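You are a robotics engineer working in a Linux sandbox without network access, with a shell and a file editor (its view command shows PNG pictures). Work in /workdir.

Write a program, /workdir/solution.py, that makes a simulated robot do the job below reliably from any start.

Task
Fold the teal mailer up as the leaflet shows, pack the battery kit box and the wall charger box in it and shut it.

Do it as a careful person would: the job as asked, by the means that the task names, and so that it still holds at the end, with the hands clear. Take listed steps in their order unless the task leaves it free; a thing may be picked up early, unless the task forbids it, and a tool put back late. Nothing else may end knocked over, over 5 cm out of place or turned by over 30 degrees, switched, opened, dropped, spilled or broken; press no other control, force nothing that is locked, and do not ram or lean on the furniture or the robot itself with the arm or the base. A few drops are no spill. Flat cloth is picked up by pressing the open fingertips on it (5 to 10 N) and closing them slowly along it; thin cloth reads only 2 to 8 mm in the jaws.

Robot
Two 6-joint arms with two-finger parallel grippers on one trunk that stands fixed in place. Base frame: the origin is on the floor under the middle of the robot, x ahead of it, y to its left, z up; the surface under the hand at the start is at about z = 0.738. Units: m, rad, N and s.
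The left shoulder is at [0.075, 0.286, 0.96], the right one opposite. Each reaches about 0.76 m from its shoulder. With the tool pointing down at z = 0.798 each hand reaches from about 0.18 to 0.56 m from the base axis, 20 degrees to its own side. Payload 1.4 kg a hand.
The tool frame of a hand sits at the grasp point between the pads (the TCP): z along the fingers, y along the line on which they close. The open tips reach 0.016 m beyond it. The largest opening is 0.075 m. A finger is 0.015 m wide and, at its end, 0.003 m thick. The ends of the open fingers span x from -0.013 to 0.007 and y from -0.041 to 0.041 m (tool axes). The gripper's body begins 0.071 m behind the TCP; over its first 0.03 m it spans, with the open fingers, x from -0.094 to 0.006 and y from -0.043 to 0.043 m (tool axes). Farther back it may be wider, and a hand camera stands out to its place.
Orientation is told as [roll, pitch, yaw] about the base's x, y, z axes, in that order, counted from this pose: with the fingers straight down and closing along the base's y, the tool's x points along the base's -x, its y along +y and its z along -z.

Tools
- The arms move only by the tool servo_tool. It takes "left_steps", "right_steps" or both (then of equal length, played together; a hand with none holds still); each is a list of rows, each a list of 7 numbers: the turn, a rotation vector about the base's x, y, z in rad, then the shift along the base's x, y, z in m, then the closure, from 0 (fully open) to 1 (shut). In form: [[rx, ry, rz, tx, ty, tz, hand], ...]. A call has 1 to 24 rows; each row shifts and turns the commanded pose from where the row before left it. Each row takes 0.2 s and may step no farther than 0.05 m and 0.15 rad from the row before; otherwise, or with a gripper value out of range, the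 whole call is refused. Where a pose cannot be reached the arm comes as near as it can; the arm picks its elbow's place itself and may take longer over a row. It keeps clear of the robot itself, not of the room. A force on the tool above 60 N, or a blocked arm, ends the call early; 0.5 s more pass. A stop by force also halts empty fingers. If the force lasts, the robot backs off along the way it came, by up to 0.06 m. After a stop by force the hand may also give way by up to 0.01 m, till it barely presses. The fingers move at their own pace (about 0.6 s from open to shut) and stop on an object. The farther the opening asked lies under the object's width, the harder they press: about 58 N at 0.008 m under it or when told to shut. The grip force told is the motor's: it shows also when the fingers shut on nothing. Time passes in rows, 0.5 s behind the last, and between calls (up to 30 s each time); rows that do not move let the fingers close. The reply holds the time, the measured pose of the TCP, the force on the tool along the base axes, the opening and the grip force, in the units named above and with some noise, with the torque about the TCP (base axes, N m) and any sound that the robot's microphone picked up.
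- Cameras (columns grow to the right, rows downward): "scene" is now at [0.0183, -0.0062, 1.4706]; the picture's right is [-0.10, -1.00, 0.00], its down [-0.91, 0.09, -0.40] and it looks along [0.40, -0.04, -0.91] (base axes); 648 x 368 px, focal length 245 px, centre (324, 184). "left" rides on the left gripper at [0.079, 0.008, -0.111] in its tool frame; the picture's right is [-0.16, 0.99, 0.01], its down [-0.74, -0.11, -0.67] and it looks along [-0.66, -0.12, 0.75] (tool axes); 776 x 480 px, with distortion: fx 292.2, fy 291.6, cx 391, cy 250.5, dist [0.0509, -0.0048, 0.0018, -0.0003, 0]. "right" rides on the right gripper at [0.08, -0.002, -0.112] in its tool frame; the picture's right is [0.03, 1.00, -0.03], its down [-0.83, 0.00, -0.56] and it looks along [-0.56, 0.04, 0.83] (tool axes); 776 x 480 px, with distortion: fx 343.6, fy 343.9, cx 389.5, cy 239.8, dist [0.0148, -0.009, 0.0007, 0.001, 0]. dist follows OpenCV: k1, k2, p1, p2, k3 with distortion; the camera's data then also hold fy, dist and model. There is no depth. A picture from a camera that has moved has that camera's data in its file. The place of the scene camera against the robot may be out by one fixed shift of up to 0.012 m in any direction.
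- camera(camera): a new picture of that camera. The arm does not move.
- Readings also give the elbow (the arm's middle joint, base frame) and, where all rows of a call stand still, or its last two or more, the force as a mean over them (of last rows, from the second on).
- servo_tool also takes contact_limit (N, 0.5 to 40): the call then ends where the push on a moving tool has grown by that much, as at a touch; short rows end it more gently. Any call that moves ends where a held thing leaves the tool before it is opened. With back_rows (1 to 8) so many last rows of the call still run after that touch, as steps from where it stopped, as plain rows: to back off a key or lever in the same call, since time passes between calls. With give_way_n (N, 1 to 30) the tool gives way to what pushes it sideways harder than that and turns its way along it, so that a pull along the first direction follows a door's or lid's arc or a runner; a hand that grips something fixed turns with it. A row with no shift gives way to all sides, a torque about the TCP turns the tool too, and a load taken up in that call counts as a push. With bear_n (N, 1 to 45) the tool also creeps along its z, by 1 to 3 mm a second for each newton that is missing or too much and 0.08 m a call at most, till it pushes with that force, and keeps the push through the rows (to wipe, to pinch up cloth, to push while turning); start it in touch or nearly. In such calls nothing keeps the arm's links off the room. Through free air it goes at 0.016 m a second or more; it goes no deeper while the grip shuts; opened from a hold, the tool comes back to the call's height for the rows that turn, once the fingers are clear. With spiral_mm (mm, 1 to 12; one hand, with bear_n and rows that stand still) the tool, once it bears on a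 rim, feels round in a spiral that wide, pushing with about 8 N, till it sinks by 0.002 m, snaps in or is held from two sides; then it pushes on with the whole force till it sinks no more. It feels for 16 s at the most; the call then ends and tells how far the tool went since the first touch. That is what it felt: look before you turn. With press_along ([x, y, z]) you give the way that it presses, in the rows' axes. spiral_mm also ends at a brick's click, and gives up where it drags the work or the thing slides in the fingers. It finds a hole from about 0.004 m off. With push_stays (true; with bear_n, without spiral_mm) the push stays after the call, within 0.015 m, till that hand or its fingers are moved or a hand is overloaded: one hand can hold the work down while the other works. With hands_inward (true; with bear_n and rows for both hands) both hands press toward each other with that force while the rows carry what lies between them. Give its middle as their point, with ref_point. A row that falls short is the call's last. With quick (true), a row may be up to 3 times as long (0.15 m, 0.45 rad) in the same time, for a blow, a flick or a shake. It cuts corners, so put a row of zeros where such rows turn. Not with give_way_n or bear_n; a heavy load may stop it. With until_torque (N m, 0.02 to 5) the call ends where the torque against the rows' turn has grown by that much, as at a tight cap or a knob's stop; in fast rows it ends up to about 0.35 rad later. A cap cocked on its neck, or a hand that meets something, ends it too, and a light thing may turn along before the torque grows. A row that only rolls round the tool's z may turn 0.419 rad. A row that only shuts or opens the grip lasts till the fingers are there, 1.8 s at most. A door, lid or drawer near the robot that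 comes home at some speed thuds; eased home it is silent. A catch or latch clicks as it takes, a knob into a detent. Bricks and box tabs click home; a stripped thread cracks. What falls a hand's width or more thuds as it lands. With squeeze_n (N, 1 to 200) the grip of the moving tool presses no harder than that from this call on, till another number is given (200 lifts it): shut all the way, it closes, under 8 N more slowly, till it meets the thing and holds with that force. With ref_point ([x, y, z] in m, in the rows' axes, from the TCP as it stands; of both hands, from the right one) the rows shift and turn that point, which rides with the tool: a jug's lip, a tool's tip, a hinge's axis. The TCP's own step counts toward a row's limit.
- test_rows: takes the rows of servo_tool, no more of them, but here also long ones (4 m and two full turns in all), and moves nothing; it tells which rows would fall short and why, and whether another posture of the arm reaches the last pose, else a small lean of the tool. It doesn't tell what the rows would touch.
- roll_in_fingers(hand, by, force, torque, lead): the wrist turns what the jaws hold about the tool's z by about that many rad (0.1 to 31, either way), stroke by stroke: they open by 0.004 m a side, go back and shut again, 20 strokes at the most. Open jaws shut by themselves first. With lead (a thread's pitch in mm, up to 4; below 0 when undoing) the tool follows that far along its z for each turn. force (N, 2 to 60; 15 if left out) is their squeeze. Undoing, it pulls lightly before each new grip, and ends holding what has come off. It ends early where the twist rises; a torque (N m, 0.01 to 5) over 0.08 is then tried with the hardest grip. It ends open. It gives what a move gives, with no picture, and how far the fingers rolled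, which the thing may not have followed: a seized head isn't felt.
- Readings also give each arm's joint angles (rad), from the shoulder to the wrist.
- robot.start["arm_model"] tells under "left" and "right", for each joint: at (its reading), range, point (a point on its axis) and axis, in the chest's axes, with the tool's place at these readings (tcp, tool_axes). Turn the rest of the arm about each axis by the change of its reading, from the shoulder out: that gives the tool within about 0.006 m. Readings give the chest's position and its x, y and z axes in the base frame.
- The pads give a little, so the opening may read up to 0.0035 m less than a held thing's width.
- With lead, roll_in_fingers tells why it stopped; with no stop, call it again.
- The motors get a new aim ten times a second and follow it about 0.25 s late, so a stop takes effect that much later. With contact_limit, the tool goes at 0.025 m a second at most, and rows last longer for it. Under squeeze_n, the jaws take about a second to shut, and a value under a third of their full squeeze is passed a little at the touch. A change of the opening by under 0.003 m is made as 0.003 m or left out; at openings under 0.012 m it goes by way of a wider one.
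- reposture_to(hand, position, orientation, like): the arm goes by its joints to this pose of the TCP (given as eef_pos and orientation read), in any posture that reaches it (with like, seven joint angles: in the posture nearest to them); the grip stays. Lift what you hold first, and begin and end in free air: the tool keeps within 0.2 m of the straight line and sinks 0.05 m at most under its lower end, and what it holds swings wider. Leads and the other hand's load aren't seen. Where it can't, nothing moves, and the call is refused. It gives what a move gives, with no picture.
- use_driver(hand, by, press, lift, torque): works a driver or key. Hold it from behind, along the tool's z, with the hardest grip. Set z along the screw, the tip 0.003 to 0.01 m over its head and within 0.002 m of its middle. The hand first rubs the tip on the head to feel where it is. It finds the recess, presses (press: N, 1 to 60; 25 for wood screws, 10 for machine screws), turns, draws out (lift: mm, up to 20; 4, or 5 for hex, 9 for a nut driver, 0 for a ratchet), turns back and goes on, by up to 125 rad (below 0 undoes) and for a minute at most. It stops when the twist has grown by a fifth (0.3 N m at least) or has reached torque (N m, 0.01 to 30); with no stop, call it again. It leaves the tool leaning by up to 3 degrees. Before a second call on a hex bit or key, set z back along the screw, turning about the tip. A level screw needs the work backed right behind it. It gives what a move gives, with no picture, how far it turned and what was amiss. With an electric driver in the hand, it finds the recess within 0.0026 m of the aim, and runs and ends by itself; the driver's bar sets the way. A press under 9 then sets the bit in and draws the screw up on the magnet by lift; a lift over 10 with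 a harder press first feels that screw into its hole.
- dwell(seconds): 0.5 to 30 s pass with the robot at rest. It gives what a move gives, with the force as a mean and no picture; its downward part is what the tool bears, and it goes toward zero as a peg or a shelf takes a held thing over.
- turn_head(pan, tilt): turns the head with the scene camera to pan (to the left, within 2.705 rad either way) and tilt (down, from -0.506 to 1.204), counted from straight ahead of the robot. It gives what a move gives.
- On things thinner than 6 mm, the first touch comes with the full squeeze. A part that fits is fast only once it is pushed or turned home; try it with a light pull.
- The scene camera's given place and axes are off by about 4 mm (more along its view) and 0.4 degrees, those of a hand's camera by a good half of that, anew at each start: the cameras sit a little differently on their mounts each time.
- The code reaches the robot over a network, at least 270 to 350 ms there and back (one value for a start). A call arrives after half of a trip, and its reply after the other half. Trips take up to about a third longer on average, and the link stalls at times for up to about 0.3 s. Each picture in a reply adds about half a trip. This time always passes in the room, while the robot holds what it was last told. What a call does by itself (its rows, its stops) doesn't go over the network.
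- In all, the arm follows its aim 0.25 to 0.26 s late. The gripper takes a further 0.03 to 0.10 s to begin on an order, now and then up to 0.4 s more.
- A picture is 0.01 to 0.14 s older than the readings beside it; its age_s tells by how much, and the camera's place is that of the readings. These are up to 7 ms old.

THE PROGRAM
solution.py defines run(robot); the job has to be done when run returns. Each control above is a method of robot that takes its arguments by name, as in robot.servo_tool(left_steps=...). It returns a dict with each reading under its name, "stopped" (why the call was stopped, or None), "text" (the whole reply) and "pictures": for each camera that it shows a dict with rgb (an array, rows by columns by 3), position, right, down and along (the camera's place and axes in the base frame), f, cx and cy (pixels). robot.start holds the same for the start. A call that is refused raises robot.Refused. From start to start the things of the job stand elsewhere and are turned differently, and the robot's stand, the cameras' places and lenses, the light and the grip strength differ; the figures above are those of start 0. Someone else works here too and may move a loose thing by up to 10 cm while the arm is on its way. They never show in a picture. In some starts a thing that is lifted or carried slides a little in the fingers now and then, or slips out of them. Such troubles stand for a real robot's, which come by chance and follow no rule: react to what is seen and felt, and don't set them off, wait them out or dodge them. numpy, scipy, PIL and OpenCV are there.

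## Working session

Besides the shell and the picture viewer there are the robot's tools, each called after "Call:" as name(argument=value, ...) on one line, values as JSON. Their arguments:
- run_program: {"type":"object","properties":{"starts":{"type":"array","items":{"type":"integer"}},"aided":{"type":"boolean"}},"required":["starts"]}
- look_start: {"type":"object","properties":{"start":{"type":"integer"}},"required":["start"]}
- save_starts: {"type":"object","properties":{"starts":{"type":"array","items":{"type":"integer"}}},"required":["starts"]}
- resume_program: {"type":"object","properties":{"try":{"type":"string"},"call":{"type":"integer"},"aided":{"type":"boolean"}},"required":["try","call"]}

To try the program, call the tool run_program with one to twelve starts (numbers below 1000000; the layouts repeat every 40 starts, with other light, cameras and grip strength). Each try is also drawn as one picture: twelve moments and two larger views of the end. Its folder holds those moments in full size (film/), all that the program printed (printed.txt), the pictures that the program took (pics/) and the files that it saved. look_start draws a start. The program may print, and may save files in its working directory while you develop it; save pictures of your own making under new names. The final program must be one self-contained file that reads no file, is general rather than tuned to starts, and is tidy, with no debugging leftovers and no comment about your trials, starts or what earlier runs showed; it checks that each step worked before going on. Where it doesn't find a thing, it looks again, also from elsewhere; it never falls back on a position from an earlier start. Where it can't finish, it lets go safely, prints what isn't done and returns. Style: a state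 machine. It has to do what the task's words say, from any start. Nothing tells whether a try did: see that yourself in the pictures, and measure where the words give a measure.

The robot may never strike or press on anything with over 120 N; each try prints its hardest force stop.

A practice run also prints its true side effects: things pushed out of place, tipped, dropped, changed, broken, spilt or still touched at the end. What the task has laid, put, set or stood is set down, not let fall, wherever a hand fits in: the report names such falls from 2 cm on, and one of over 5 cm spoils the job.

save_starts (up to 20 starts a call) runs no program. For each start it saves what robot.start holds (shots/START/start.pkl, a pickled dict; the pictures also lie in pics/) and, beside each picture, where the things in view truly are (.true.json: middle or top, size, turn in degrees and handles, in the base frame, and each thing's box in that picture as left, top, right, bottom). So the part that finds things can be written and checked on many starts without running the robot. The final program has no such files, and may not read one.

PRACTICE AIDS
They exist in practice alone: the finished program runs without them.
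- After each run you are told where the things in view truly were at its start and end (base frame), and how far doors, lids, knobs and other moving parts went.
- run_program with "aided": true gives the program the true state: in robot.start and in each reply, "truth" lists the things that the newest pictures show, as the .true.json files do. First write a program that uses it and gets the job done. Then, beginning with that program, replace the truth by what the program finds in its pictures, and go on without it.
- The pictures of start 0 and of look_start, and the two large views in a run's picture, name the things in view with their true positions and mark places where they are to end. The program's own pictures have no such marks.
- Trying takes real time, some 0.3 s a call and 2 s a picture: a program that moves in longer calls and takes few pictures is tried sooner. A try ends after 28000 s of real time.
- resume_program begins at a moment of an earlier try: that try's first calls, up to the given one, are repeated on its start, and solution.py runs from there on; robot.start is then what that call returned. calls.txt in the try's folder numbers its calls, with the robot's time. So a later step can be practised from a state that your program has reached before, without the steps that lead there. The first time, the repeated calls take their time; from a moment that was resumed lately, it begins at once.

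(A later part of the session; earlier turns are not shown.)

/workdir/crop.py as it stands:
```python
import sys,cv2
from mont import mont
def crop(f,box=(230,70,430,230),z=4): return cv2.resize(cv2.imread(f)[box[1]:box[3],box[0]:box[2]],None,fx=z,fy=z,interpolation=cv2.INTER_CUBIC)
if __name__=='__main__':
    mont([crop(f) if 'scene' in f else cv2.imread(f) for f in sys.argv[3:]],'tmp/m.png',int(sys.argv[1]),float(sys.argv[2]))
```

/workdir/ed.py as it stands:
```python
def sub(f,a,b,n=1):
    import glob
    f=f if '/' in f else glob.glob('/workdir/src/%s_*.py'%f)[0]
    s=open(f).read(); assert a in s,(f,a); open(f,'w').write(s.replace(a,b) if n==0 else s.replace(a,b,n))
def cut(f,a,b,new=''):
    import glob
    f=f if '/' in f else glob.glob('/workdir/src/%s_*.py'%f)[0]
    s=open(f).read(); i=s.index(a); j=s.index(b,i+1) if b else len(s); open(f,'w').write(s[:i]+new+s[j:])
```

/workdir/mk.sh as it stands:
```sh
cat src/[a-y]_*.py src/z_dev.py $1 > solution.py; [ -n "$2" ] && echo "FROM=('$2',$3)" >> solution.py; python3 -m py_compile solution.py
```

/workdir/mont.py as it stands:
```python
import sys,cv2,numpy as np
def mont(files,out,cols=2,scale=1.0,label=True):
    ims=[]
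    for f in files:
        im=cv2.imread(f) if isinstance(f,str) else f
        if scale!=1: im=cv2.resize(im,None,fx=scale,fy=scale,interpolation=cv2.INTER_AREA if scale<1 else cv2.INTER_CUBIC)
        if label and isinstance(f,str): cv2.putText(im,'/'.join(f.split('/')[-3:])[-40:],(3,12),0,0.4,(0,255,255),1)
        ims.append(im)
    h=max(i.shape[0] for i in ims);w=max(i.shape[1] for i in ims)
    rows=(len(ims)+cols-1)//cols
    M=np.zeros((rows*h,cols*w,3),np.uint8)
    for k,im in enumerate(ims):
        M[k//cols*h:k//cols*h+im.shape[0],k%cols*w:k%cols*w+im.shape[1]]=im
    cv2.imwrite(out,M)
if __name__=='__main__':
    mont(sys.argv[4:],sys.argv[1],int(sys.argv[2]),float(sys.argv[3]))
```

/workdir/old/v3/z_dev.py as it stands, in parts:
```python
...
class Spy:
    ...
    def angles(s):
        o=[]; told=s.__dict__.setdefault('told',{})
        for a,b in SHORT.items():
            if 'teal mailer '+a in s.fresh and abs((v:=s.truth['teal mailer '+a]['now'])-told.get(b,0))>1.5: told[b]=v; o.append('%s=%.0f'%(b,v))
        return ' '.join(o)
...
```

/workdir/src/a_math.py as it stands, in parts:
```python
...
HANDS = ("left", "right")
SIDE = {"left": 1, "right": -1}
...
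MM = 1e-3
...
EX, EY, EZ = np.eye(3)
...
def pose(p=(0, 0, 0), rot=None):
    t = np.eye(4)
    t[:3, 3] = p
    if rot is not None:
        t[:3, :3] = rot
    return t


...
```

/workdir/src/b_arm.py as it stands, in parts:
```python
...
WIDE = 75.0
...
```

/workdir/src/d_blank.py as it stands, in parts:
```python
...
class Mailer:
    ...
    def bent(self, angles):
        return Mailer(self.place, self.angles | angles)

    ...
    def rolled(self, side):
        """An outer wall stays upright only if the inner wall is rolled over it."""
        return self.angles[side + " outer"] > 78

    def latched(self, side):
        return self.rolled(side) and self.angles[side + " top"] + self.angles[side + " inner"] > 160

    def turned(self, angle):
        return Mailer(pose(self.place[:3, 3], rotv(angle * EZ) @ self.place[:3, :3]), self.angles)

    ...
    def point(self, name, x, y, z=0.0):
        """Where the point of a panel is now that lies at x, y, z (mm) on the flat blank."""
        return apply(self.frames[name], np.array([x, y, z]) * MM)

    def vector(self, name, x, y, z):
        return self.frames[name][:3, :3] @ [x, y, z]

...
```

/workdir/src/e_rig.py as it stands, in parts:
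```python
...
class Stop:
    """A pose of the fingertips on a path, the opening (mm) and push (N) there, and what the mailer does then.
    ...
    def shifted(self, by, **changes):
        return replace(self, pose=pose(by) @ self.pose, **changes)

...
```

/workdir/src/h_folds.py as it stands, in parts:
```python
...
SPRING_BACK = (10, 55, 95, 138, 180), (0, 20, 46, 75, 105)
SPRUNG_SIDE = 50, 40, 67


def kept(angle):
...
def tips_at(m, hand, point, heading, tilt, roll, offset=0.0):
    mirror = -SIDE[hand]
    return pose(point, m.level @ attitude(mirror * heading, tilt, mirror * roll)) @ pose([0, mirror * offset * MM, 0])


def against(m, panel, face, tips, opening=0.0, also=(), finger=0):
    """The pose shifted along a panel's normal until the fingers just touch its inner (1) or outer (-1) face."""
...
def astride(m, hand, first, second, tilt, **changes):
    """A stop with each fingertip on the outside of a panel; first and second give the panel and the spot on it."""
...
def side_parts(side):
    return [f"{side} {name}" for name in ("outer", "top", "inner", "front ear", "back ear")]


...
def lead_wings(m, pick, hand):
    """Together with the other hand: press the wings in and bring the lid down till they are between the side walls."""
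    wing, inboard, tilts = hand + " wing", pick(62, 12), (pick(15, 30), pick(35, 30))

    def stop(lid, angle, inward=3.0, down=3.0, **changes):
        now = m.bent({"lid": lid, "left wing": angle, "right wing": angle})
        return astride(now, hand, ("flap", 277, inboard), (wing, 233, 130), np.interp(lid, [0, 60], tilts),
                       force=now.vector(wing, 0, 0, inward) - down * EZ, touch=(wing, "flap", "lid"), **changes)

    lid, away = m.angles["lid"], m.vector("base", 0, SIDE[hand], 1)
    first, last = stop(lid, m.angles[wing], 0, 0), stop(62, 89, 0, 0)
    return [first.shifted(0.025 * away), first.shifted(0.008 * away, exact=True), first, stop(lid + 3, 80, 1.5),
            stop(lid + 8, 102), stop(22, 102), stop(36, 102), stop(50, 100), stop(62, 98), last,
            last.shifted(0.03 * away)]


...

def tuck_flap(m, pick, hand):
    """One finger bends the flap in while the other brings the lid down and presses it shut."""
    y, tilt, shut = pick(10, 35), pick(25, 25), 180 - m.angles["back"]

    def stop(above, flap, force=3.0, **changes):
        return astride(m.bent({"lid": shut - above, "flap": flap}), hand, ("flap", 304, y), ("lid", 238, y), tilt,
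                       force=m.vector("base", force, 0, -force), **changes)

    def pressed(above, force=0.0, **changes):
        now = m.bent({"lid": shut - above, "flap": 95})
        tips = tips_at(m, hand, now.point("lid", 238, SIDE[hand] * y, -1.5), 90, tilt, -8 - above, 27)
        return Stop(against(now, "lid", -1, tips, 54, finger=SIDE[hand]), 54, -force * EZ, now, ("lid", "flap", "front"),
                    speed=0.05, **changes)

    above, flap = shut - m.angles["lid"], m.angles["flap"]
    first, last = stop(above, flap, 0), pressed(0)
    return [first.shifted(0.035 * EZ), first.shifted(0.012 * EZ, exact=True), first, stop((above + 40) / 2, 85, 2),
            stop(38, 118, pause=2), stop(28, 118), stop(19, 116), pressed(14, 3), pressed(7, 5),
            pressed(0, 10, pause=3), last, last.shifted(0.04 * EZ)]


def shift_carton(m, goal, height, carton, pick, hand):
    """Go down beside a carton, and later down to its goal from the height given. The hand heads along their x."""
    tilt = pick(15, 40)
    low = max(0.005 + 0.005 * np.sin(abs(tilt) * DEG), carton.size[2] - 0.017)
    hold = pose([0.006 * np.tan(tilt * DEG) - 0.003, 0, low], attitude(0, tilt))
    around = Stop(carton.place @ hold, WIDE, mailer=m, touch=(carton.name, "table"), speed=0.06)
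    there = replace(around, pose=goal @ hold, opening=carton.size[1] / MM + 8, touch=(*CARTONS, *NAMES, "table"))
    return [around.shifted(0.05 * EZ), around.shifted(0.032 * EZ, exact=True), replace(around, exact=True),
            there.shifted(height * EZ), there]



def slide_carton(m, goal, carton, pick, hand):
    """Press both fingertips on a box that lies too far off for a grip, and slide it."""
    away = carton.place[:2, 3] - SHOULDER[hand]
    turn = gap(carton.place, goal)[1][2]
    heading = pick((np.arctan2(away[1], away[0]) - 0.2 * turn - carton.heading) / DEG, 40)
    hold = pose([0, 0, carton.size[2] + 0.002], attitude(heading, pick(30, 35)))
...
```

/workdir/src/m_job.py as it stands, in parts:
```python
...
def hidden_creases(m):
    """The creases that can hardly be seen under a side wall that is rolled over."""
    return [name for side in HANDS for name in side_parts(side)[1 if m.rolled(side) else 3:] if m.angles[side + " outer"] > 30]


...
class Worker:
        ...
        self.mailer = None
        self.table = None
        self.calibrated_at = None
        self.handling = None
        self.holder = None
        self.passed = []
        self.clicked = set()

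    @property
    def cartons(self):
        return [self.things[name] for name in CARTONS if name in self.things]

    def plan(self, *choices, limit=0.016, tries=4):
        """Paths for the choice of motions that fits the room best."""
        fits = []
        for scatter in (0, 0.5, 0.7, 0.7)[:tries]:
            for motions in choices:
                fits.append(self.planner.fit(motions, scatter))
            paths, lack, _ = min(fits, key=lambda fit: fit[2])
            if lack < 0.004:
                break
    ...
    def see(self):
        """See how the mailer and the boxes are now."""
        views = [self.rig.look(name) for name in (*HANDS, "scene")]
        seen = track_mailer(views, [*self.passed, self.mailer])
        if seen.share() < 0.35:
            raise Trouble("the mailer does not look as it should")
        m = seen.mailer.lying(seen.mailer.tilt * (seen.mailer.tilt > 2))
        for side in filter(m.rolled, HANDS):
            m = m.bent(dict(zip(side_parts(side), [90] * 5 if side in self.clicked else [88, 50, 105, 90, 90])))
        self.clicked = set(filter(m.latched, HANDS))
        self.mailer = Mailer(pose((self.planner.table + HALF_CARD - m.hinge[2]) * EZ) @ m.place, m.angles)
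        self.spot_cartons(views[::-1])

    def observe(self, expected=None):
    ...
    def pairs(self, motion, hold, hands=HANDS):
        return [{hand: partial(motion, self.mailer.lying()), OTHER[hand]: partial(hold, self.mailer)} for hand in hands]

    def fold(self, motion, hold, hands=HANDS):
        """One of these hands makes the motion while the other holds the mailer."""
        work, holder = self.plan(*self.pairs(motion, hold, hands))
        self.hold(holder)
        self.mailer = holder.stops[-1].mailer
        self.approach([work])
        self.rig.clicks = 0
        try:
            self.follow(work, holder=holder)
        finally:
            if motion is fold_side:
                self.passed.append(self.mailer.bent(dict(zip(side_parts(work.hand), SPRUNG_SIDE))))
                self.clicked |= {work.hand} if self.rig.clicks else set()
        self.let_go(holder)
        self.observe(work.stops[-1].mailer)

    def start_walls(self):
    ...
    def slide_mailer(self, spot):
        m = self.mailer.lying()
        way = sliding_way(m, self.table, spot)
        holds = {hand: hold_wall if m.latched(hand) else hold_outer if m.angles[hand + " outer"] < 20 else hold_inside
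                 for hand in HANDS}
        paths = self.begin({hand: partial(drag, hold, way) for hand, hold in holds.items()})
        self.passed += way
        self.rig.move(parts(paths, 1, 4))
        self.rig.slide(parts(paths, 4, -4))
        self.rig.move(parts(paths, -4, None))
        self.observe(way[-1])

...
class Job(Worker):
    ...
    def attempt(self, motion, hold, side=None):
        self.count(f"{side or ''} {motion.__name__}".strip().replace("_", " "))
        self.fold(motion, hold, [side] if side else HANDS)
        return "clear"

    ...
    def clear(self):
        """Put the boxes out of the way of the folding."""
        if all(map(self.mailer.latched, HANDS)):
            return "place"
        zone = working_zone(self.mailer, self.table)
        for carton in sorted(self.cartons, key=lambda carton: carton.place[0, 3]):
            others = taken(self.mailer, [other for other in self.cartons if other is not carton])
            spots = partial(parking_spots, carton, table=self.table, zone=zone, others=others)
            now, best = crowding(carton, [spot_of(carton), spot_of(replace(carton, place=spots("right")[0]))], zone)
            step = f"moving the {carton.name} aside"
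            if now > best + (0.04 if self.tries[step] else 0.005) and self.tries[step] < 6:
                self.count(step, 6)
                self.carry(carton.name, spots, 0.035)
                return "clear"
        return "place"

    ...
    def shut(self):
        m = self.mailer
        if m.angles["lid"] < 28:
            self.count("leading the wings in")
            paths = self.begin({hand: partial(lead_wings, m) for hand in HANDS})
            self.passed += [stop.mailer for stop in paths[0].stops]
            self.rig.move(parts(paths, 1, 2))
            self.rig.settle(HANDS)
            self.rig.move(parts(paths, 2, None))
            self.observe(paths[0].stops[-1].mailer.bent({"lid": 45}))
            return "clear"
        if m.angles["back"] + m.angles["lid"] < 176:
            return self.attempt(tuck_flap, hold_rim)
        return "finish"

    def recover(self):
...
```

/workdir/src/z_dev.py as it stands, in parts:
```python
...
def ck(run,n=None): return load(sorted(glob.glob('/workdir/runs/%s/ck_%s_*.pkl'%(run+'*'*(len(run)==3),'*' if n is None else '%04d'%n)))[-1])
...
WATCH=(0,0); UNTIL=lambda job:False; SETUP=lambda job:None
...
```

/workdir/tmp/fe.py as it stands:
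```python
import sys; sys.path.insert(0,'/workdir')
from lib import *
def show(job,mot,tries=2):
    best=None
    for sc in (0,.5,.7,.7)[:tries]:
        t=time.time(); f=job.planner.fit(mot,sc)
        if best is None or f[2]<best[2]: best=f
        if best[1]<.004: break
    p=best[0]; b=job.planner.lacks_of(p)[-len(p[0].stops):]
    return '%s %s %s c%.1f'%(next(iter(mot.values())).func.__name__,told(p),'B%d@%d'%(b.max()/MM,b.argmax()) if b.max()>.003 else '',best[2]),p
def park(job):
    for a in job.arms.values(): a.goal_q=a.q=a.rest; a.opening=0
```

Call:
resume_program(try="088_start2", call=622, aided=true)

```text
start 2: the program ran to its end; ended at 1528 s after 76 calls; force stops 0; side effects: none; picture: runs/089_start2/film.png
truly, at the start (base frame, m): teal mailer middle [0.398, 0.146, 0.751], turned -84.0 degrees; battery kit box middle [0.638, -0.102, 0.758], turned -115.0 degrees; teal mailer inside top [0.402, 0.147, 0.752], turned -84.0 degrees; wall charger box middle [0.327, -0.211, 0.763], turned 118.0 degrees; teal mailer front wall middle [0.298, 0.136, 0.751], turned to 0.0 degrees (shut 90.0, open 0.0); teal mailer left front ear middle [0.285, 0.27, 0.751], turned to -0.0 degrees (shut 90.0, open 0.0); teal mailer left outer wall middle [0.383, 0.288, 0.751], turned to 0.0 degrees (shut 90.0, open 0.0); teal mailer back wall middle [0.499, 0.156, 0.751], turned to -0.0 degrees (shut 90.0, open 0.0); teal mailer left wall top middle [0.38, 0.326, 0.751], turned to 0.0 degrees (shut 90.0, open 0.0); teal mailer left back ear middle [0.483, 0.291, 0.751], turned to 0.0 degrees (shut 90.0, open 0.0); teal mailer right front ear middle [0.313, 0.002, 0.751], turned to -0.0 degrees (shut 90.0, open 0.0); teal mailer left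 inner wall middle [0.376, 0.363, 0.751], turned to 0.0 degrees (shut 90.0, open 0.0); teal mailer right outer wall middle [0.413, 0.004, 0.751], turned to 0.0 degrees (shut 90.0, open 0.0); teal mailer right wall top middle [0.417, -0.034, 0.751], turned to 0.0 degrees (shut 90.0, open 0.0); teal mailer right back ear middle [0.511, 0.022, 0.751], turned to 0.0 degrees (shut 90.0, open 0.0); teal mailer lid middle [0.598, 0.167, 0.751], turned to -0.0 degrees (shut 90.0, open 0.0)
truly, at the end (base frame, m): teal mailer middle [0.429, 0.052, 0.751], turned -87.0 degrees; teal mailer left wall top middle [0.424, 0.157, 0.82], turned to 79.3 degrees (shut 90.0, open 0.0); teal mailer right wall top middle [0.433, -0.053, 0.82], turned to 92.9 degrees (shut 90.0, open 0.0); teal mailer left lid wing middle [0.42, 0.15, 0.809], turned to 88.1 degrees (shut 90.0, open 0.0); teal mailer right lid wing middle [0.428, -0.045, 0.809], turned to 88.9 degrees (shut 90.0, open 0.0); teal mailer lid middle [0.431, 0.053, 0.834], turned to 76.3 degrees (shut 90.0, open 0.0); teal mailer left inner wall middle [0.424, 0.154, 0.787], turned to 100.9 degrees (shut 90.0, open 0.0); teal mailer left outer wall middle [0.424, 0.161, 0.785], turned to 89.7 degrees (shut 90.0, open 0.0); teal mailer right outer wall middle [0.433, -0.056, 0.785], turned to 89.6 degrees (shut 90.0, open 0.0); teal mailer right inner wall middle [0.433, -0.049, 0.785], turned to 86.5 degrees (shut 90.0, open 0.0); teal mailer tuck flap middle [0.34, 0.049, 0.833], turned to 41.9 degrees (shut 90.0, open 0.0); teal mailer back wall middle [0.494, 0.055, 0.785], turned to 91.0 degrees (shut 90.0, open 0.0); teal mailer front wall middle [0.363, 0.05, 0.785], turned to 90.9 degrees (shut 90.0, open 0.0); earpiece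 middle [0.546, -0.33, 0.767], turned -92.0 degrees; logic board middle [0.611, -0.323, 0.767], turned -92.0 degrees; charging port board middle [0.61, -0.369, 0.767], turned -92.0 degrees
truly, parts that move: teal mailer front wall turns from 90 (shut) to 0 (open) degrees: 0 at the start, 0 to 91.1 on the way, 90.9 at the end; teal mailer left front ear turns from 90 (shut) to 0 (open) degrees: -0 at the start, -0 to 90 on the way, 89.6 at the end; teal mailer left outer wall turns from 90 (shut) to 0 (open) degrees: 0 at the start, 0 to 90.4 on the way, 89.7 at the end; teal mailer back wall turns from 90 (shut) to 0 (open) degrees: -0 at the start, -0 to 91.1 on the way, 91 at the end; teal mailer left wall top turns from 90 (shut) to 0 (open) degrees: 0 at the start, 0 to 81.5 on the way, 79.3 at the end; teal mailer left back ear turns from 90 (shut) to 0 (open) degrees: 0 at the start, 0 to 90 on the way, 89.6 at the end; teal mailer right front ear turns from 90 (shut) to 0 (open) degrees: -0 at the start, -0 to 89.6 on the way, 89.6 at the end; teal mailer left inner wall turns from 90 (shut) to 0 (open) degrees: 0 at the start, 0 to 101 on the way, 100.9 at the end
```

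```bash
cd /workdir && cat runs/089_start2/log.txt | sed 's/lT=[0-9]* lI=[0-9]*//; s/rT=[0-9]* rI=[0-9]*//' | tail -50; cat runs/089_start2/moves.txt
```

```text
resumed /workdir/runs/088_start2/ck_0622_.pkl
622 PLAN tuck_flap r[10,25] l[15,0,20,38]  0s
   626 true lW=88  rW=88
   629 true lid=32 
   631 true lid=32 
   635 true lW=88  rW=88
In state shut: something is in the way of the fingers
   638 true lW=89  rW=88
   641 true lid=32 
 644 saw 0.77   lid=30 lT=90(78) lI=90(101) 1s
 650 saw 0.75   lT=90(78) lI=90(101) 0s
650 PLAN tuck_flap r[15,45] l[15,0,20,38]  1s
   654 true  rI=86
   657 true  rI=86
   659 true  rI=86
   663 true  rI=86
   668 true  rI=86
   670 true lid=46 flap=79  rI=86
   672 true lid=67 flap=96  rI=86
   674 true lid=76 flap=88  rI=86
   676 true lid=76 flap=88  rI=86
   678 true lid=80 flap=56  rI=86
   680 true lid=87 flap=52  rI=86
   682 true lid=87 flap=41  rI=86
   684 true lid=87 flap=41  rI=86
   686 true lid=87 flap=42  rI=86
   688 true lid=87 flap=42  rI=86
   690 true lid=76 flap=42  rI=86
   692 true lid=76 flap=42  rI=86
 698 saw 0.84 @437,49/2.2  F=105(91) lid=76 flap=43 lT=90(79) lI=90(101) 1s
END clear 698 real 119 cpu 8
625 |l 13,105,80 e-1.6,0.3,0.1 F-0,1,2 p0,0,0 w0.0 q2.13
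628 |l 17,104,74 e1.2,1.3,1.4 F-0,2,3 p0,0,0 w0.0 q2.13
630 |l 15,102,73 e0.2,-0.5,0.8 F1,1,19 p0,0,-16 w0.0 q2.14
634 |l 16,102,73 e0.5,-0.5,0.9 F1,1,18 p0,0,-16 w0.0 q2.14 |r -63,-22,163 e-18.5,-12.5,9.6 F1,-0,5 p0,0,0 w60.2 q1.15
637 |l 17,102,74 e2.7,-1.0,2.7 F3,2,15 p0,0,-10 w0.0 q2.14 |r -55,-35,216 e1.0,3.1,1.8 F-5,-3,-2 p0,0,0 w72.2 q0.93
640 |l -13,155,171 e2.4,1.5,1.6 F-1,-0,-2 p0,0,0 w0.0 q2.05
653 |l 13,105,79 e-2.2,0.1,-1.0 F-0,1,2 p0,0,0 w0.0 q2.13
656 |l 17,104,74 e0.6,0.7,0.8 F-1,2,4 p0,0,0 w0.0 q2.13
658 |l 16,102,73 e0.6,-0.4,1.3 F2,1,19 p0,0,-16 w0.0 q2.14
662 |l 15,102,73 e0.3,-0.4,1.0 F0,2,19 p0,0,-16 w0.0 q2.14 |r -18,-15,183 e-1.3,-0.3,-2.5 F6,2,1 p0,0,0 w61.0 q0.89
667 |l 15,102,73 e0.2,-0.4,1.0 F1,2,19 p0,0,-16 w0.0 q2.14 |r -17,-14,173 e-1.0,0.7,-0.1 F1,-0,1 p0,0,0 w61.0 q0.93
669 |l 14,102,73 e-0.7,-0.9,0.5 F2,1,18 p-1,0,-16 w0.0 q2.14 |r -31,-20,146 e-2.3,-4.7,-2.9 F1,1,3 p2,-0,-2 w51.2 q1.75
671 |l 15,102,73 e-0.1,-1.0,0.8 F2,1,18 p-2,-0,-16 w0.0 q2.14 |r -46,-20,107 e-14.3,-4.9,-18.2 F-5,-2,6 p3,0,-3 w39.3 q2.31
673 |l 15,102,73 e-0.0,-0.9,0.7 F2,1,18 p-2,-0,-16 w0.0 q2.14 |r -54,-20,91 e-14.1,-4.5,-15.9 F-12,-9,13 p3,0,-3 w39.3 q2.47
675 |l 16,104,72 e1.3,1.6,0.4 F2,1,18 p-2,-0,-16 w0.0 q2.14 |r -53,-15,84 e-7.6,-0.2,-5.8 F-13,-9,15 p3,0,-3 w39.5 q2.56
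677 |l 17,104,73 e2.4,1.2,1.4 F1,1,19 p0,0,-16 w0.0 q2.13 |r -57,-14,85 e1.8,0.5,-4.4 F-1,-1,2 p0,0,-3 w54.5 q2.25
679 |l 17,104,73 e2.4,1.1,1.4 F-0,1,18 p0,0,-16 w0.0 q2.13 |r -60,-14,74 e2.3,1.0,-5.2 F-2,-1,4 p0,0,-5 w54.5 q2.19
681 |l 18,104,73 e2.7,1.2,1.3 F1,2,18 p0,0,-16 w0.0 q2.13 |r -61,-14,75 e3.3,1.2,4.0 F-5,-4,16 p0,0,-10 w54.2 q2.10
683 |l 18,104,73 e2.6,1.2,1.4 F0,3,21 p0,0,-16 w0.0 q2.13 |r -61,-15,74 e4.1,0.6,4.5 F-1,-1,3 p0,0,0 w54.2 q2.10
685 |l 18,104,73 e2.6,1.1,1.4 F0,3,21 p0,0,-16 w0.0 q2.13 |r -59,-13,113 e5.6,2.3,2.5 F-1,1,-2 p0,0,0 w54.2 q2.04
687 |l 18,106,73 e2.6,3.2,1.4 F0,2,-1 p0,0,0 w0.0 q2.13
689 |l 16,105,81 e1.9,2.2,0.9 F1,0,-2 p0,0,0 w0.0 q2.12
691 |l 16,129,97 e0.9,1.6,0.1 F-0,0,-1 p0,0,0 w0.0 q2.09
```

```bash
cd /workdir && python3 - <<'E'
from ed import *
cut('h','def tuck_flap','def shift_carton','''def tuck_flap(m, pick, hand):
    """One finger bends the flap in while the other brings the lid down and presses it shut."""
    y, tilt, shut = pick(10, 35), pick(25, 25), 180 - m.angles["back"]

    def stop(above, flap, inward=0.0, down=0.0, **changes):
        return astride(m.bent({"lid": shut - above, "flap": flap}), hand, ("flap", 308, y), ("lid", 238, y), tilt,
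                       force=m.vector("base", inward, 0, -down), **changes)

    def pressed(above, force=0.0, **changes):
        now = m.bent({"lid": shut - above, "flap": 95})
        tips = tips_at(m, hand, now.point("lid", 238, SIDE[hand] * y, -1.5), 90, tilt, -8 - above, 27)
        return Stop(against(now, "lid", -1, tips, 54, finger=SIDE[hand]), 54, -force * EZ, now, ("lid", "flap", "front"),
                    speed=0.05, **changes)

    # Only friction holds the lid down, and it may spring up meanwhile.
    above, flap = min(shut - m.angles["lid"], 43), m.angles["flap"]
    sprung, last = stop(60, flap), pressed(0)
    return [sprung.shifted(0.025 * EZ), sprung, stop(above + 3, flap, then="steady"), stop(above, flap + 3, 0, 1),
            stop(42, 78, 1.5, 2, then="steady"), stop(41, 100, 4, 2.5, then="steady"), stop(39, 119, 5.5, 4, then="steady"),
            stop(31, 119, 5.5, 4, then="steady"), stop(19, 116, 5, 4), pressed(14, 3), pressed(7, 5),
            pressed(0, 10, pause=3), last, last.shifted(0.04 * EZ)]


def lift_lid(m, pick, hand, goal=38):
    """Raise the lid again with one finger under the edge of its flap."""
    y, tilt, roll = SIDE[hand] * pick(25, 35), pick(22, 25), pick(-45, 10)

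    def stop(lid, under, force=0.0, **changes):
        now = m.bent({"lid": lid})
        tips = tips_at(m, hand, now.point("flap", 327, y, 1.5), 90, tilt, roll, -WIDE / 2) @ pose(under * MM * EZ)
        return Stop(tips, WIDE, force * EZ, now, ("flap",), speed=0.05, **changes)

    lid, below = m.angles["lid"], m.vector("base", -0.008, 0, -0.008)
    return [stop(lid, -30).shifted(below), stop(lid, -8, exact=True).shifted(below), stop(lid, 18).shifted(below),
            *(stop(angle, 18, 1.5) for angle in np.linspace(lid, goal, 4)), stop(goal, -25)]


''')
sub('h','stop(62, 89, 0, 0)','stop(65, 89, 0, 0)'); sub('h','stop(62, 98)','stop(65, 98)')
sub('h','there]\n\n\n\n','there]\n\n\n')
sub('h','SPRUNG_SIDE = 50, 40, 67\n','SPRUNG_SIDE = 50, 40, 67\nMISSED_TUCK = {"lid": 76, "flap": 42}\n')
sub('m','''    """The creases that can hardly be seen under a side wall that is rolled over."""
    return [name for side in HANDS for name in side_parts(side)[1 if m.rolled(side) else 3:] if m.angles[side + " outer"] > 30]
''','''    """The creases that can hardly be seen under a side wall that is rolled over, or that the latched sides hold fast."""
    fast = ["front", "back", "left outer", "right outer"] if all(map(m.latched, HANDS)) else []
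    return fast + [name for side in HANDS if m.angles[side + " outer"] > 30 for name in side_parts(side)[1 if m.rolled(side) else 3:]]
''')
sub('m','''        self.clicked = set(filter(m.latched, HANDS))
''','''        self.clicked = set(filter(m.latched, HANDS))
        if len(self.clicked) == 2:
            m = m.bent({"front": 90, "back": 90})
''')
sub('m','''                self.clicked |= {work.hand} if self.rig.clicks else set()
''','''                self.clicked |= {work.hand} if self.rig.clicks else set()
            if motion is tuck_flap:
                self.passed.append(self.mailer.bent(MISSED_TUCK))
''')
sub('m','''        holds = {hand: hold_wall if m.latched(hand) else hold_outer if m.angles[hand + " outer"] < 20 else hold_inside
                 for hand in HANDS}''','''        holds = {hand: hold_rim if m.angles["lid"] > 25 else hold_wall if m.latched(hand)
                 else hold_outer if m.angles[hand + " outer"] < 20 else hold_inside for hand in HANDS}''')
sub('m','''        if all(map(self.mailer.latched, HANDS)):
            return "place"''','''        if all(map(self.mailer.latched, HANDS)):
            return "finish" if self.mailer.closed else "place"''')
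sub('m','''        if m.angles["back"] + m.angles["lid"] < 176:
            return self.attempt(tuck_flap, hold_rim)
        return "finish"
''','''        return self.attempt(lift_lid if m.angles["lid"] > 58 and m.angles["flap"] < 80 else tuck_flap, hold_rim)
''')
sub('d','''    def turned(self''','''    @property
    def closed(self):
        return self.angles["back"] + self.angles["lid"] > 176 and min(self.angles[name] for name in ("flap", "left wing", "right wing")) > 70

    def turned(self''')
E
cd tmp && python3 - <<'E'
from fe import *
job=ck('088_start2',622)
for h in HANDS: print(show(job,job.pairs(tuck_flap,hold_rim,[h])[0])[0])
job=ck('089_start2',698); job.mailer=job.mailer.bent({'front':90})
for h in HANDS: print(show(job,job.pairs(lift_lid,hold_rim,[h])[0])[0])
E
cd ..; cat > exp/w1.py <<'E'
MOST=2; WATCH=(0,9999,'scene')
E
sh mk.sh exp/w1.py 089_start2 698
```

```text
tuck_flap l[-24,45]R5@8 M5@8 r[15,0,20,38]  c5.8
tuck_flap r[12,45]M5@8 l[15,0,20,38]  c3.5
lift_lid l[26,17,-50] r[15,0,20,38]  c0.8
lift_lid r[25,23,-49] l[15,0,20,38]  c0.7
```

```bash
cd /workdir && python3 - <<'E'
from ed import *
sub('h','stop(19, 116, 5, 4)','stop(22, 117, 5, 4)')
E
cat > exp/w1.py <<'E'
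MOST=2; WATCH=(0,9999,'scene')
def SETUP(job): job.mailer=job.mailer.bent({'front':90,'back':90})
E
sh mk.sh exp/w1.py 089_start2 698
```

```text
(no output)
```

Call:
resume_program(try="089_start2", call=698, aided=true)

```text
start 2: the program ran to its end; ended at 1796 s after 169 calls; force stops 0; side effects: none; picture: runs/090_start2/film.png
truly, at the start (base frame, m): teal mailer middle [0.398, 0.146, 0.751], turned -84.0 degrees; battery kit box middle [0.638, -0.102, 0.758], turned -115.0 degrees; teal mailer inside top [0.402, 0.147, 0.752], turned -84.0 degrees; wall charger box middle [0.327, -0.211, 0.763], turned 118.0 degrees; teal mailer front wall middle [0.298, 0.136, 0.751], turned to 0.0 degrees (shut 90.0, open 0.0); teal mailer left front ear middle [0.285, 0.27, 0.751], turned to -0.0 degrees (shut 90.0, open 0.0); teal mailer left outer wall middle [0.383, 0.288, 0.751], turned to 0.0 degrees (shut 90.0, open 0.0); teal mailer back wall middle [0.499, 0.156, 0.751], turned to -0.0 degrees (shut 90.0, open 0.0); teal mailer left wall top middle [0.38, 0.326, 0.751], turned to 0.0 degrees (shut 90.0, open 0.0); teal mailer left back ear middle [0.483, 0.291, 0.751], turned to 0.0 degrees (shut 90.0, open 0.0); teal mailer right front ear middle [0.313, 0.002, 0.751], turned to -0.0 degrees (shut 90.0, open 0.0); teal mailer left inner wall middle [0.376, 0.363, 0.751], turned to 0.0 degrees (shut 90.0, open 0.0); teal mailer right outer wall middle [0.413, 0.004, 0.751], turned to 0.0 degrees (shut 90.0, open 0.0); teal mailer right wall top middle [0.417, -0.034, 0.751], turned to 0.0 degrees (shut 90.0, open 0.0); teal mailer right back ear middle [0.511, 0.022, 0.751], turned to 0.0 degrees (shut 90.0, open 0.0); teal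 mailer lid middle [0.598, 0.167, 0.751], turned to -0.0 degrees (shut 90.0, open 0.0)
truly, at the end (base frame, m): teal mailer lid middle [0.415, 0.06, 0.839], turned to 71.8 degrees (shut 90.0, open 0.0); teal mailer right wall top middle [0.412, -0.046, 0.82], turned to 93.4 degrees (shut 90.0, open 0.0); teal mailer right lid wing middle [0.407, -0.038, 0.814], turned to 88.4 degrees (shut 90.0, open 0.0); teal mailer back wall middle [0.478, 0.06, 0.785], turned to 91.1 degrees (shut 90.0, open 0.0); teal mailer right outer wall middle [0.412, -0.049, 0.785], turned to 89.6 degrees (shut 90.0, open 0.0); teal mailer tuck flap middle [0.326, 0.059, 0.843], turned to 45.8 degrees (shut 90.0, open 0.0); teal mailer left lid wing middle [0.406, 0.157, 0.814], turned to 88.8 degrees (shut 90.0, open 0.0); teal mailer left wall top middle [0.411, 0.165, 0.82], turned to 78.0 degrees (shut 90.0, open 0.0); teal mailer front wall middle [0.346, 0.059, 0.785], turned to 90.6 degrees (shut 90.0, open 0.0); white tray middle [0.541, 0.643, 0.762], turned -26.0 degrees; teal mailer left outer wall middle [0.411, 0.168, 0.785], turned to 89.7 degrees (shut 90.0, open 0.0); yellow cloth middle [0.294, 0.633, 0.768], its own corners [[0.373, 0.662, 0.755], [0.336, 0.591, 0.752], [0.214, 0.595, 0.75], [0.233, 0.735, 0.752]], 29% lying open; camera module middle [0.498, -0.328, 0.768], turned -92.0 degrees; earpiece middle [0.546, -0.33, 0.767], turned -92.0 degrees; leaflet middle [0.821, 0.194, 0.882], turned -83.0 degrees; vibration motor middle [0.544, -0.377, 0.767], turned -92.0 degrees
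truly, parts that move: teal mailer front wall turns from 90 (shut) to 0 (open) degrees: 0 at the start, 0 to 91.1 on the way, 90.6 at the end; teal mailer left front ear turns from 90 (shut) to 0 (open) degrees: -0 at the start, -0 to -0 on the way, -0 at the end; teal mailer left outer wall turns from 90 (shut) to 0 (open) degrees: 0 at the start, 0 to 90.4 on the way, 89.7 at the end; teal mailer back wall turns from 90 (shut) to 0 (open) degrees: -0 at the start, -0 to 91.1 on the way, 91.1 at the end; teal mailer left wall top turns from 90 (shut) to 0 (open) degrees: 0 at the start, 0 to 79.3 on the way, 78 at the end; teal mailer left back ear turns from 90 (shut) to 0 (open) degrees: 0 at the start, 0 to 0 on the way, 0 at the end; teal mailer right front ear turns from 90 (shut) to 0 (open) degrees: -0 at the start, -0 to 89.6 on the way, 89.6 at the end; teal mailer left inner wall turns from 90 (shut) to 0 (open) degrees: 0 at the start, 0 to 101.3 on the way, 101.3 at the end
```

```bash
cd /workdir && cat runs/090_start2/log.txt | sed 's/lT=[0-9()]* lI=[0-9()]*//; s/rT=[0-9]* rI=[0-9]*//' | tail -50; cat runs/090_start2/moves.txt | sed 's/|l[^|]*|/|/'
```

```text
resumed /workdir/runs/089_start2/ck_0698_.pkl
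698 PLAN lift_lid r[25,22,-48] l[15,0,20,38]  0s
   702 true  rW=89 rI=86
   705 true  rW=89 rI=86
   709 true  rW=89 rI=86
   714 true lid=36  rI=86
   716 true lid=36 lW=87  rI=86
 722 saw 0.77   lid=36  0s
  box w 424,9 3 was 435,7 1
722 PLAN tuck_flap l[-23,50]R4@8 r[15,1,19,38]  7s
   726 true  rI=86
   730 true  rI=86
   734 true lid=44  rI=86
   736 true lid=54 flap=68  rI=86
   740 true lid=63 flap=75  rI=86
   745 true B=86 lid=75 flap=87  rI=86
   750 true B=85 lid=75 flap=86  
   756 true lid=87 flap=46  
   758 true lid=73 flap=46  
 764 saw 0.86 @461,51/-9.0  lid=73 flap=46  1s
764 PLAN drag l[15,0,20,38] r[15,0,20,38]  0s
   769 true  
   771 true  
   773 true  
   775 true  
   777 true  
   779 true  
   781 true  
 786 saw 0.82 @421,56/-0.1   rW=100(88) 1s
787 PLAN slide_carton r[211,35]M28@1  0s
In state pack: there is no room for a motion
   790 true  rW=88 
 794 saw 0.78    rW=100(88) 0s
 799 saw 0.79    rW=100(88) 0s
In state recover: the battery kit box is not to be found
   829 true lT=78 rT=93
   832 true lT=78 rT=93
 835 saw 0.82   lT=90(78) rW=100(88) 0s
 840 saw 0.80    rW=100(88) 0s
In state recover: the battery kit box is not to be found
END recover 867 real 266 cpu 24
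701 |l 13,104,80 e-2.3,-0.0,0.1 F-0,0,2 p0,0,0 w0.0 q2.15
704 |l 15,102,73 e-0.3,-0.4,1.0 F1,2,19 p0,0,-16 w0.0 q2.16
708 |r -99,-21,98 e2.4,7.0,3.9 F-1,-2,0 p0,0,0 w74.7 q2.38
713 |r -67,-34,226 e-0.1,0.7,3.0 F2,3,0 p0,0,0 w74.7 q2.10
715 |l 17,129,97 e2.5,1.4,-0.2 F1,-1,-2 p0,0,0 w0.0 q2.11
725 |r 15,-104,78 e0.1,0.6,-1.9 F-0,-1,1 p0,0,0 w0.0 q1.95
729 |r 13,-103,72 e-2.0,-0.2,0.5 F-2,-1,19 p0,0,-16 w0.0 q1.95
733 |r 13,-103,72 e-2.0,-0.2,0.3 F-1,-2,19 p0,0,-16 w0.0 q1.95
735 |r 13,-103,72 e-2.0,-0.1,0.5 F1,-1,19 p-1,0,-16 w0.0 q1.94
739 |r 13,-103,72 e-1.9,0.0,0.1 F3,-1,18 p-2,0,-16 w0.0 q1.95
744 |r 11,-103,71 e-3.1,-0.0,-1.0 F2,-1,18 p-3,0,-16 w0.0 q1.95
749 |r 14,-101,72 e-0.7,2.0,-0.1 F1,-1,16 p-3,0,-16 w0.0 q1.94
755 |r 14,-101,72 e-0.7,2.0,0.3 F0,-1,18 p0,0,-16 w0.0 q1.95
757 |r 18,-127,99 e3.6,0.4,2.4 F0,0,-2 p0,0,0 w0.0 q1.94
768 |r 17,-101,73 e2.2,1.0,1.3 F1,-3,11 p0,0,-8 w0.0 q2.09
770 |r -9,-100,73 e-4.4,1.3,0.5 F3,-1,6 p-4,0,-8 w0.0 q2.07
772 |r -8,-100,73 e-3.3,1.2,0.6 F2,-1,6 p-2,0,-8 w0.0 q2.07
774 |r -8,-100,72 e-3.1,0.8,0.4 F0,-0,6 p-1,0,-8 w0.0 q2.07
776 |r -8,-101,72 e-2.9,0.6,0.4 F0,-0,6 p-0,0,-8 w0.0 q2.07
778 |r -8,-101,72 e-2.6,0.3,0.0 F1,-1,7 p1,0,-8 w0.0 q2.07
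780 |r 1,-125,96 e2.7,0.4,-1.4 F3,2,-0 p0,0,0 w0.0 q2.08
789 |l -138,439,298 e-0.1,3.7,1.7 F-2,-2,-2 p0,0,0 w0.0 q1.36
828 |l 99,441,181 e6.6,5.2,2.2 F-5,-3,-2 p0,0,0 w0.0 q0.72
831 |r 74,-64,185 e-3.1,0.0,-12.9 F-1,0,-1 p0,0,0 w0.0 q0.52
```

```bash
cd /workdir && awk '$1>=729 && $1<760' runs/090_start2/moves.txt | sed 's/|r.*//'; grep -n "camera" runs/090_start2/calls.txt | awk -F'[: ]+' '$2>=728 && $2<=760' | head -12; ls runs/090_start2/pics | grep scene.png | tr '\n' ' '
```

```text
729 
733 |l -34,-23,161 e-0.5,0.0,1.1 F4,-0,0 p0,0,0 w67.0 q1.54 
735 |l -43,-19,134 e-5.5,4.1,-5.6 F1,-0,0 p2,-0,-2 w57.3 q2.07 
739 |l -38,-24,131 e-4.0,-0.5,-0.7 F-3,-0,1 p4,-0,-2 w48.0 q2.31 
744 |l -44,-24,112 e-13.7,-0.6,-13.2 F-7,1,4 p5,-0,-4 w41.8 q2.52 
749 |l -26,-10,115 e10.6,13.7,4.3 F-10,8,9 p5,-0,-4 w39.3 q2.65 
755 |l -49,-46,135 e14.1,-23.1,24.4 F0,-0,-1 p0,0,0 w52.5 q2.22 
757 
730:730 1587.5 s camera
734:734 1595.1 s camera
736:736 1599.3 s camera
740:740 1604.4 s camera
745:745 1610.6 s camera
750:750 1616.4 s camera
756:756 1627.2 s camera
758:758 1630.5 s camera
773_scene.png 775_scene.png 777_scene.png 780_scene.png 784_scene.png 789_scene.png 791_scene.png 797_scene.png 799_scene.png 801_scene.png 805_scene.png 809_scene.png 811_scene.png 815_scene.png 820_scene.png 825_scene.png 831_scene.png 833_scene.png 839_scene.png 842_scene.png 844_scene.png 846_scene.png 848_scene.png 850_scene.png 852_scene.png 854_scene.png 856_scene.png 861_scene.png 865_scene.png 869_scene.png 874_scene.png 876_scene.png 879_scene.png 882_scene.png 885_scene.png 888_scene.png 891_scene.png 894_scene.png 897_scene.png 900_scene.png 904_scene.png 907_scene.png 910_scene.png 915_scene.png 917_scene.png 920_scene.png 923_scene.png 926_scene.png 929_scene.png 932_scene.png 935_scene.png 938_scene.png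 941_scene.png 
```

```bash
cd /workdir && python3 crop.py 3 0.6 runs/090_start2/pics/{805,809,811,815,820,825}_scene.png
```

```text
(no output)
```

View /workdir/tmp/m.png

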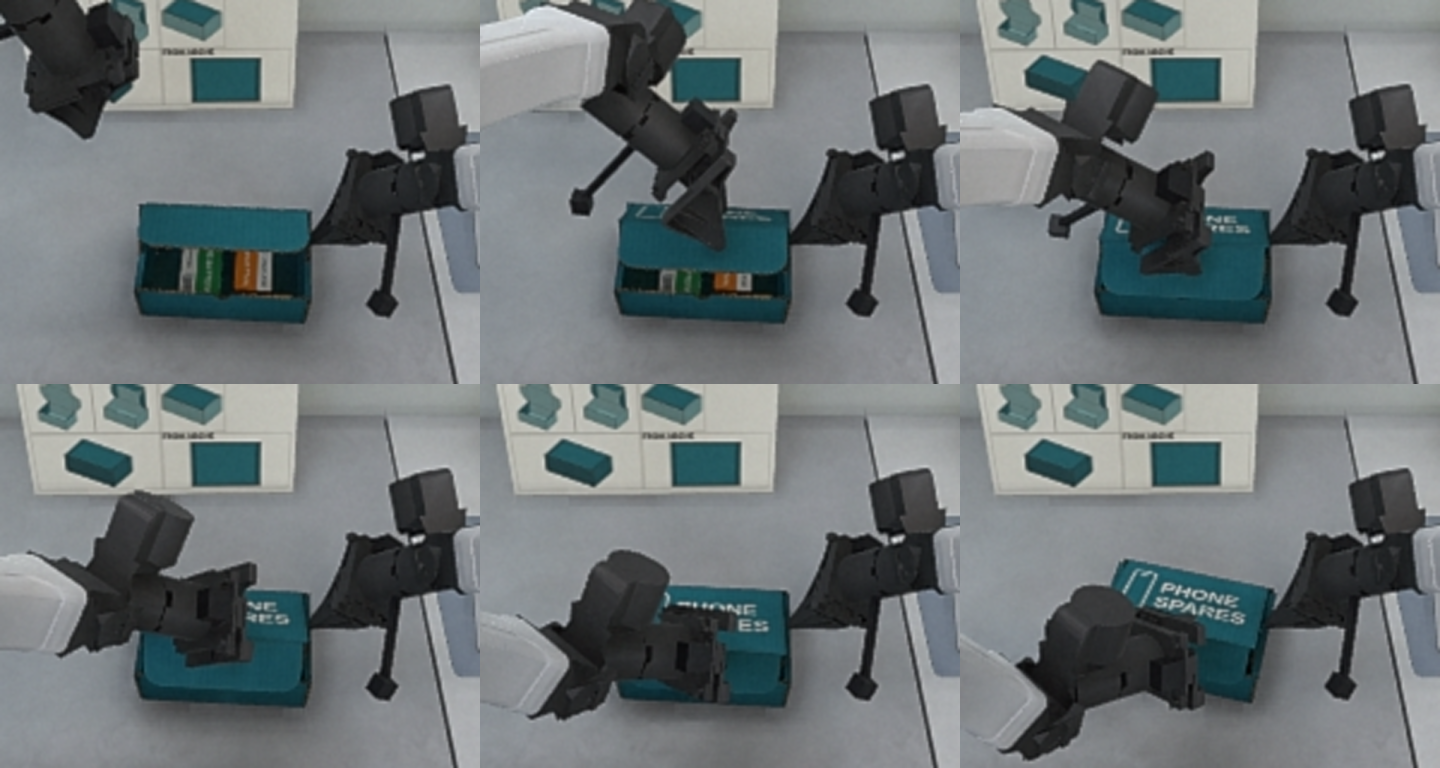

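```bash
cd /workdir && cat src/g_plan.py | sed -n 1,125p
```

```text
# ---------------------------------------------------------------- keeping clear

FROM_TIP = np.hypot(*fingers(0)[:, [0, 2]].T)
COARSE = np.r_[0:len(FROM_TIP):3, -60:0]


class Picks:
    """Hands out a motion's free figures: each its usual value, moved within its range by the next deviation."""

    def __init__(self, deviations=()):
        self.deviations = deviations
        self.values = []

    def __call__(self, usual, spread):
        k = len(self.values)
        self.values.append(usual + spread * np.tanh(self.deviations[k] if k < len(self.deviations) else 0))
        return self.values[-1]


@dataclass
class Path:
    hand: str
    stops: list
    joints: list
    bodies: list
    lacks: np.ndarray
    values: list


class Planner:
    """Fits motions to the arms' reach and to the room that there is, and finds the ways between them."""

    def __init__(self, arms):
        self.arms = arms
        self.table = 0.74
        self.things = {}
        self.random = np.random.default_rng(0)

    def bodies(self, hand, q=None, opening=None, push=(0, 0, 0), at=(0, 0, 0)):
        """An arm where it truly is, and where the robot's own check for collisions has it."""
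        arm = self.arms[hand]
        if q is None:
            q, opening, push = arm.goal_q, arm.opening, arm.push
        return arm.balls(q, opening), arm.balls(q, opening, push, at)

    @staticmethod
    def lack_between(one, other):
        return 0.019 - min(ball_gap(a[COARSE], b[COARSE]) for a, b in zip(one, other))

    def lacks(self, bodies, mailer, touch=(), clasp=()):
        """How much room is lacking towards the mailer, the table, the robot's deck and the other things."""
        balls = bodies[0]
        depth = np.r_[FROM_TIP, np.full(len(balls) - len(FROM_TIP), 0.1)]
        free = 0.004 + 0.08 * np.minimum(depth, 0.1)
        near = np.minimum(free, 0.3 * (depth - 0.04))
        wanted = np.array([near - (name in clasp) if name in touch else free for name in NAMES + ["table"]])
        lack = wanted - np.vstack([mailer.gaps(balls), balls[:, 2] - balls[:, 3] - self.table])
        return np.array([lack[:-1].max(), lack[-1].max(), max(0.012 - deck_gap(balls), 0.024 - deck_gap(bodies[1])),
                         max((-thing.gap(balls + np.outer(free, [0, 0, 0, 1]))
                              for name, thing in self.things.items() if name not in touch), default=-1)])

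    def trace(self, hand, motion, deviations=(), old=None, only=None):
        """The path for these deviations; with an old path, only some of its stops are worked out anew."""
        arm, picks = self.arms[hand], Picks(deviations)
        stops = motion(picks, hand)
        found = list(zip(old.joints, old.bodies, old.lacks)) if old else [None] * len(stops)
        for k in only if old else range(len(stops)):
            stop = stops[k]
            q, beyond = arm.reach(stop.pose)
            bodies = self.bodies(hand, q, stop.opening, stop.force, stop.at)
            found[k] = q, bodies, np.r_[beyond, self.lacks(bodies, stop.mailer, stop.touch, stop.clasp)]
        joints, bodies, lacks = zip(*found)
        return Path(hand, stops, joints, bodies, np.array(lacks), picks.values)

    def lacks_of(self, paths, only=None):
        """All lacks of the paths, the last being those of the still hand at each stop of the moving one."""
        work, holder = paths[0], paths[-1]
        now = self.bodies(OTHER[work.hand])
        still = holder.bodies[-1] if paths[1:] else now
        paired = paths[1:] and len(work.stops) == len(holder.stops)
        between = np.full(len(work.stops), -1.0)
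        for k in range(len(work.stops)) if only is None else only:
            stop = work.stops[k]
            between[k] = (self.lack_between(work.bodies[k], holder.bodies[k] if paired else still if stop.held else now)
                          + 0.002 * np.hypot(*stop.force[:2]))
            if paths[1:] and stop.held and not paired:
                between[k] = max(between[k], self.lacks(still, stop.mailer, holder.stops[-1].touch)[0])
        return np.concatenate([path.lacks.ravel() for path in paths] + [between])

    def fit(self, motions, scatter=0.0, rounds=8):
        """Paths for a motion of one hand or of each; the first moves while the second stays at its end.

        Gives the paths, the largest lack of room or reach in m, and a cost."""
        def traced(x):
            paths = [self.trace(*motion, x[owner == k]) for k, motion in enumerate(motions.items())]
            return paths, self.lacks_of(paths)

        def misfit(x, lacks):
            return np.r_[np.maximum(lacks, 0) / 0.0015, x]

        counts = []
        for hand, motion in motions.items():
            motion(picks := Picks(), hand)
            counts.append(len(picks.values))
        owner = np.repeat(range(len(counts)), counts)
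        x = self.random.normal(0, scatter, len(owner))
        paths, lacks = traced(x)
        for _ in range(rounds):
            if lacks.max() < 0.001:
                break
            now, slopes = misfit(x, lacks), []
            pairs = np.flatnonzero(lacks[-len(paths[0].stops):] > -0.001)
            for k, step in zip(owner, 0.05 * np.eye(len(x))):
                path, near = paths[k], list(paths)
                only = {*np.flatnonzero(path.lacks.max(1) > -0.001), *np.minimum(pairs, len(path.stops) - 1), len(path.stops) - 1}
                near[k] = self.trace(path.hand, motions[path.hand], (x + step)[owner == k], path, only)
                slopes.append((misfit(x + step, self.lacks_of(near, pairs)) - now) / 0.05)
            slopes = np.array(slopes)
            for damping in (0.3, 3, 20, 150):
                step = np.clip(np.linalg.solve(slopes @ slopes.T + damping * np.eye(len(x)), -slopes @ now), -0.7, 0.7)
                tried = traced(x + step)
                if np.linalg.norm(misfit(x + step, tried[1])) < 0.99 * np.linalg.norm(now):
                    x, (paths, lacks) = x + step, tried
```

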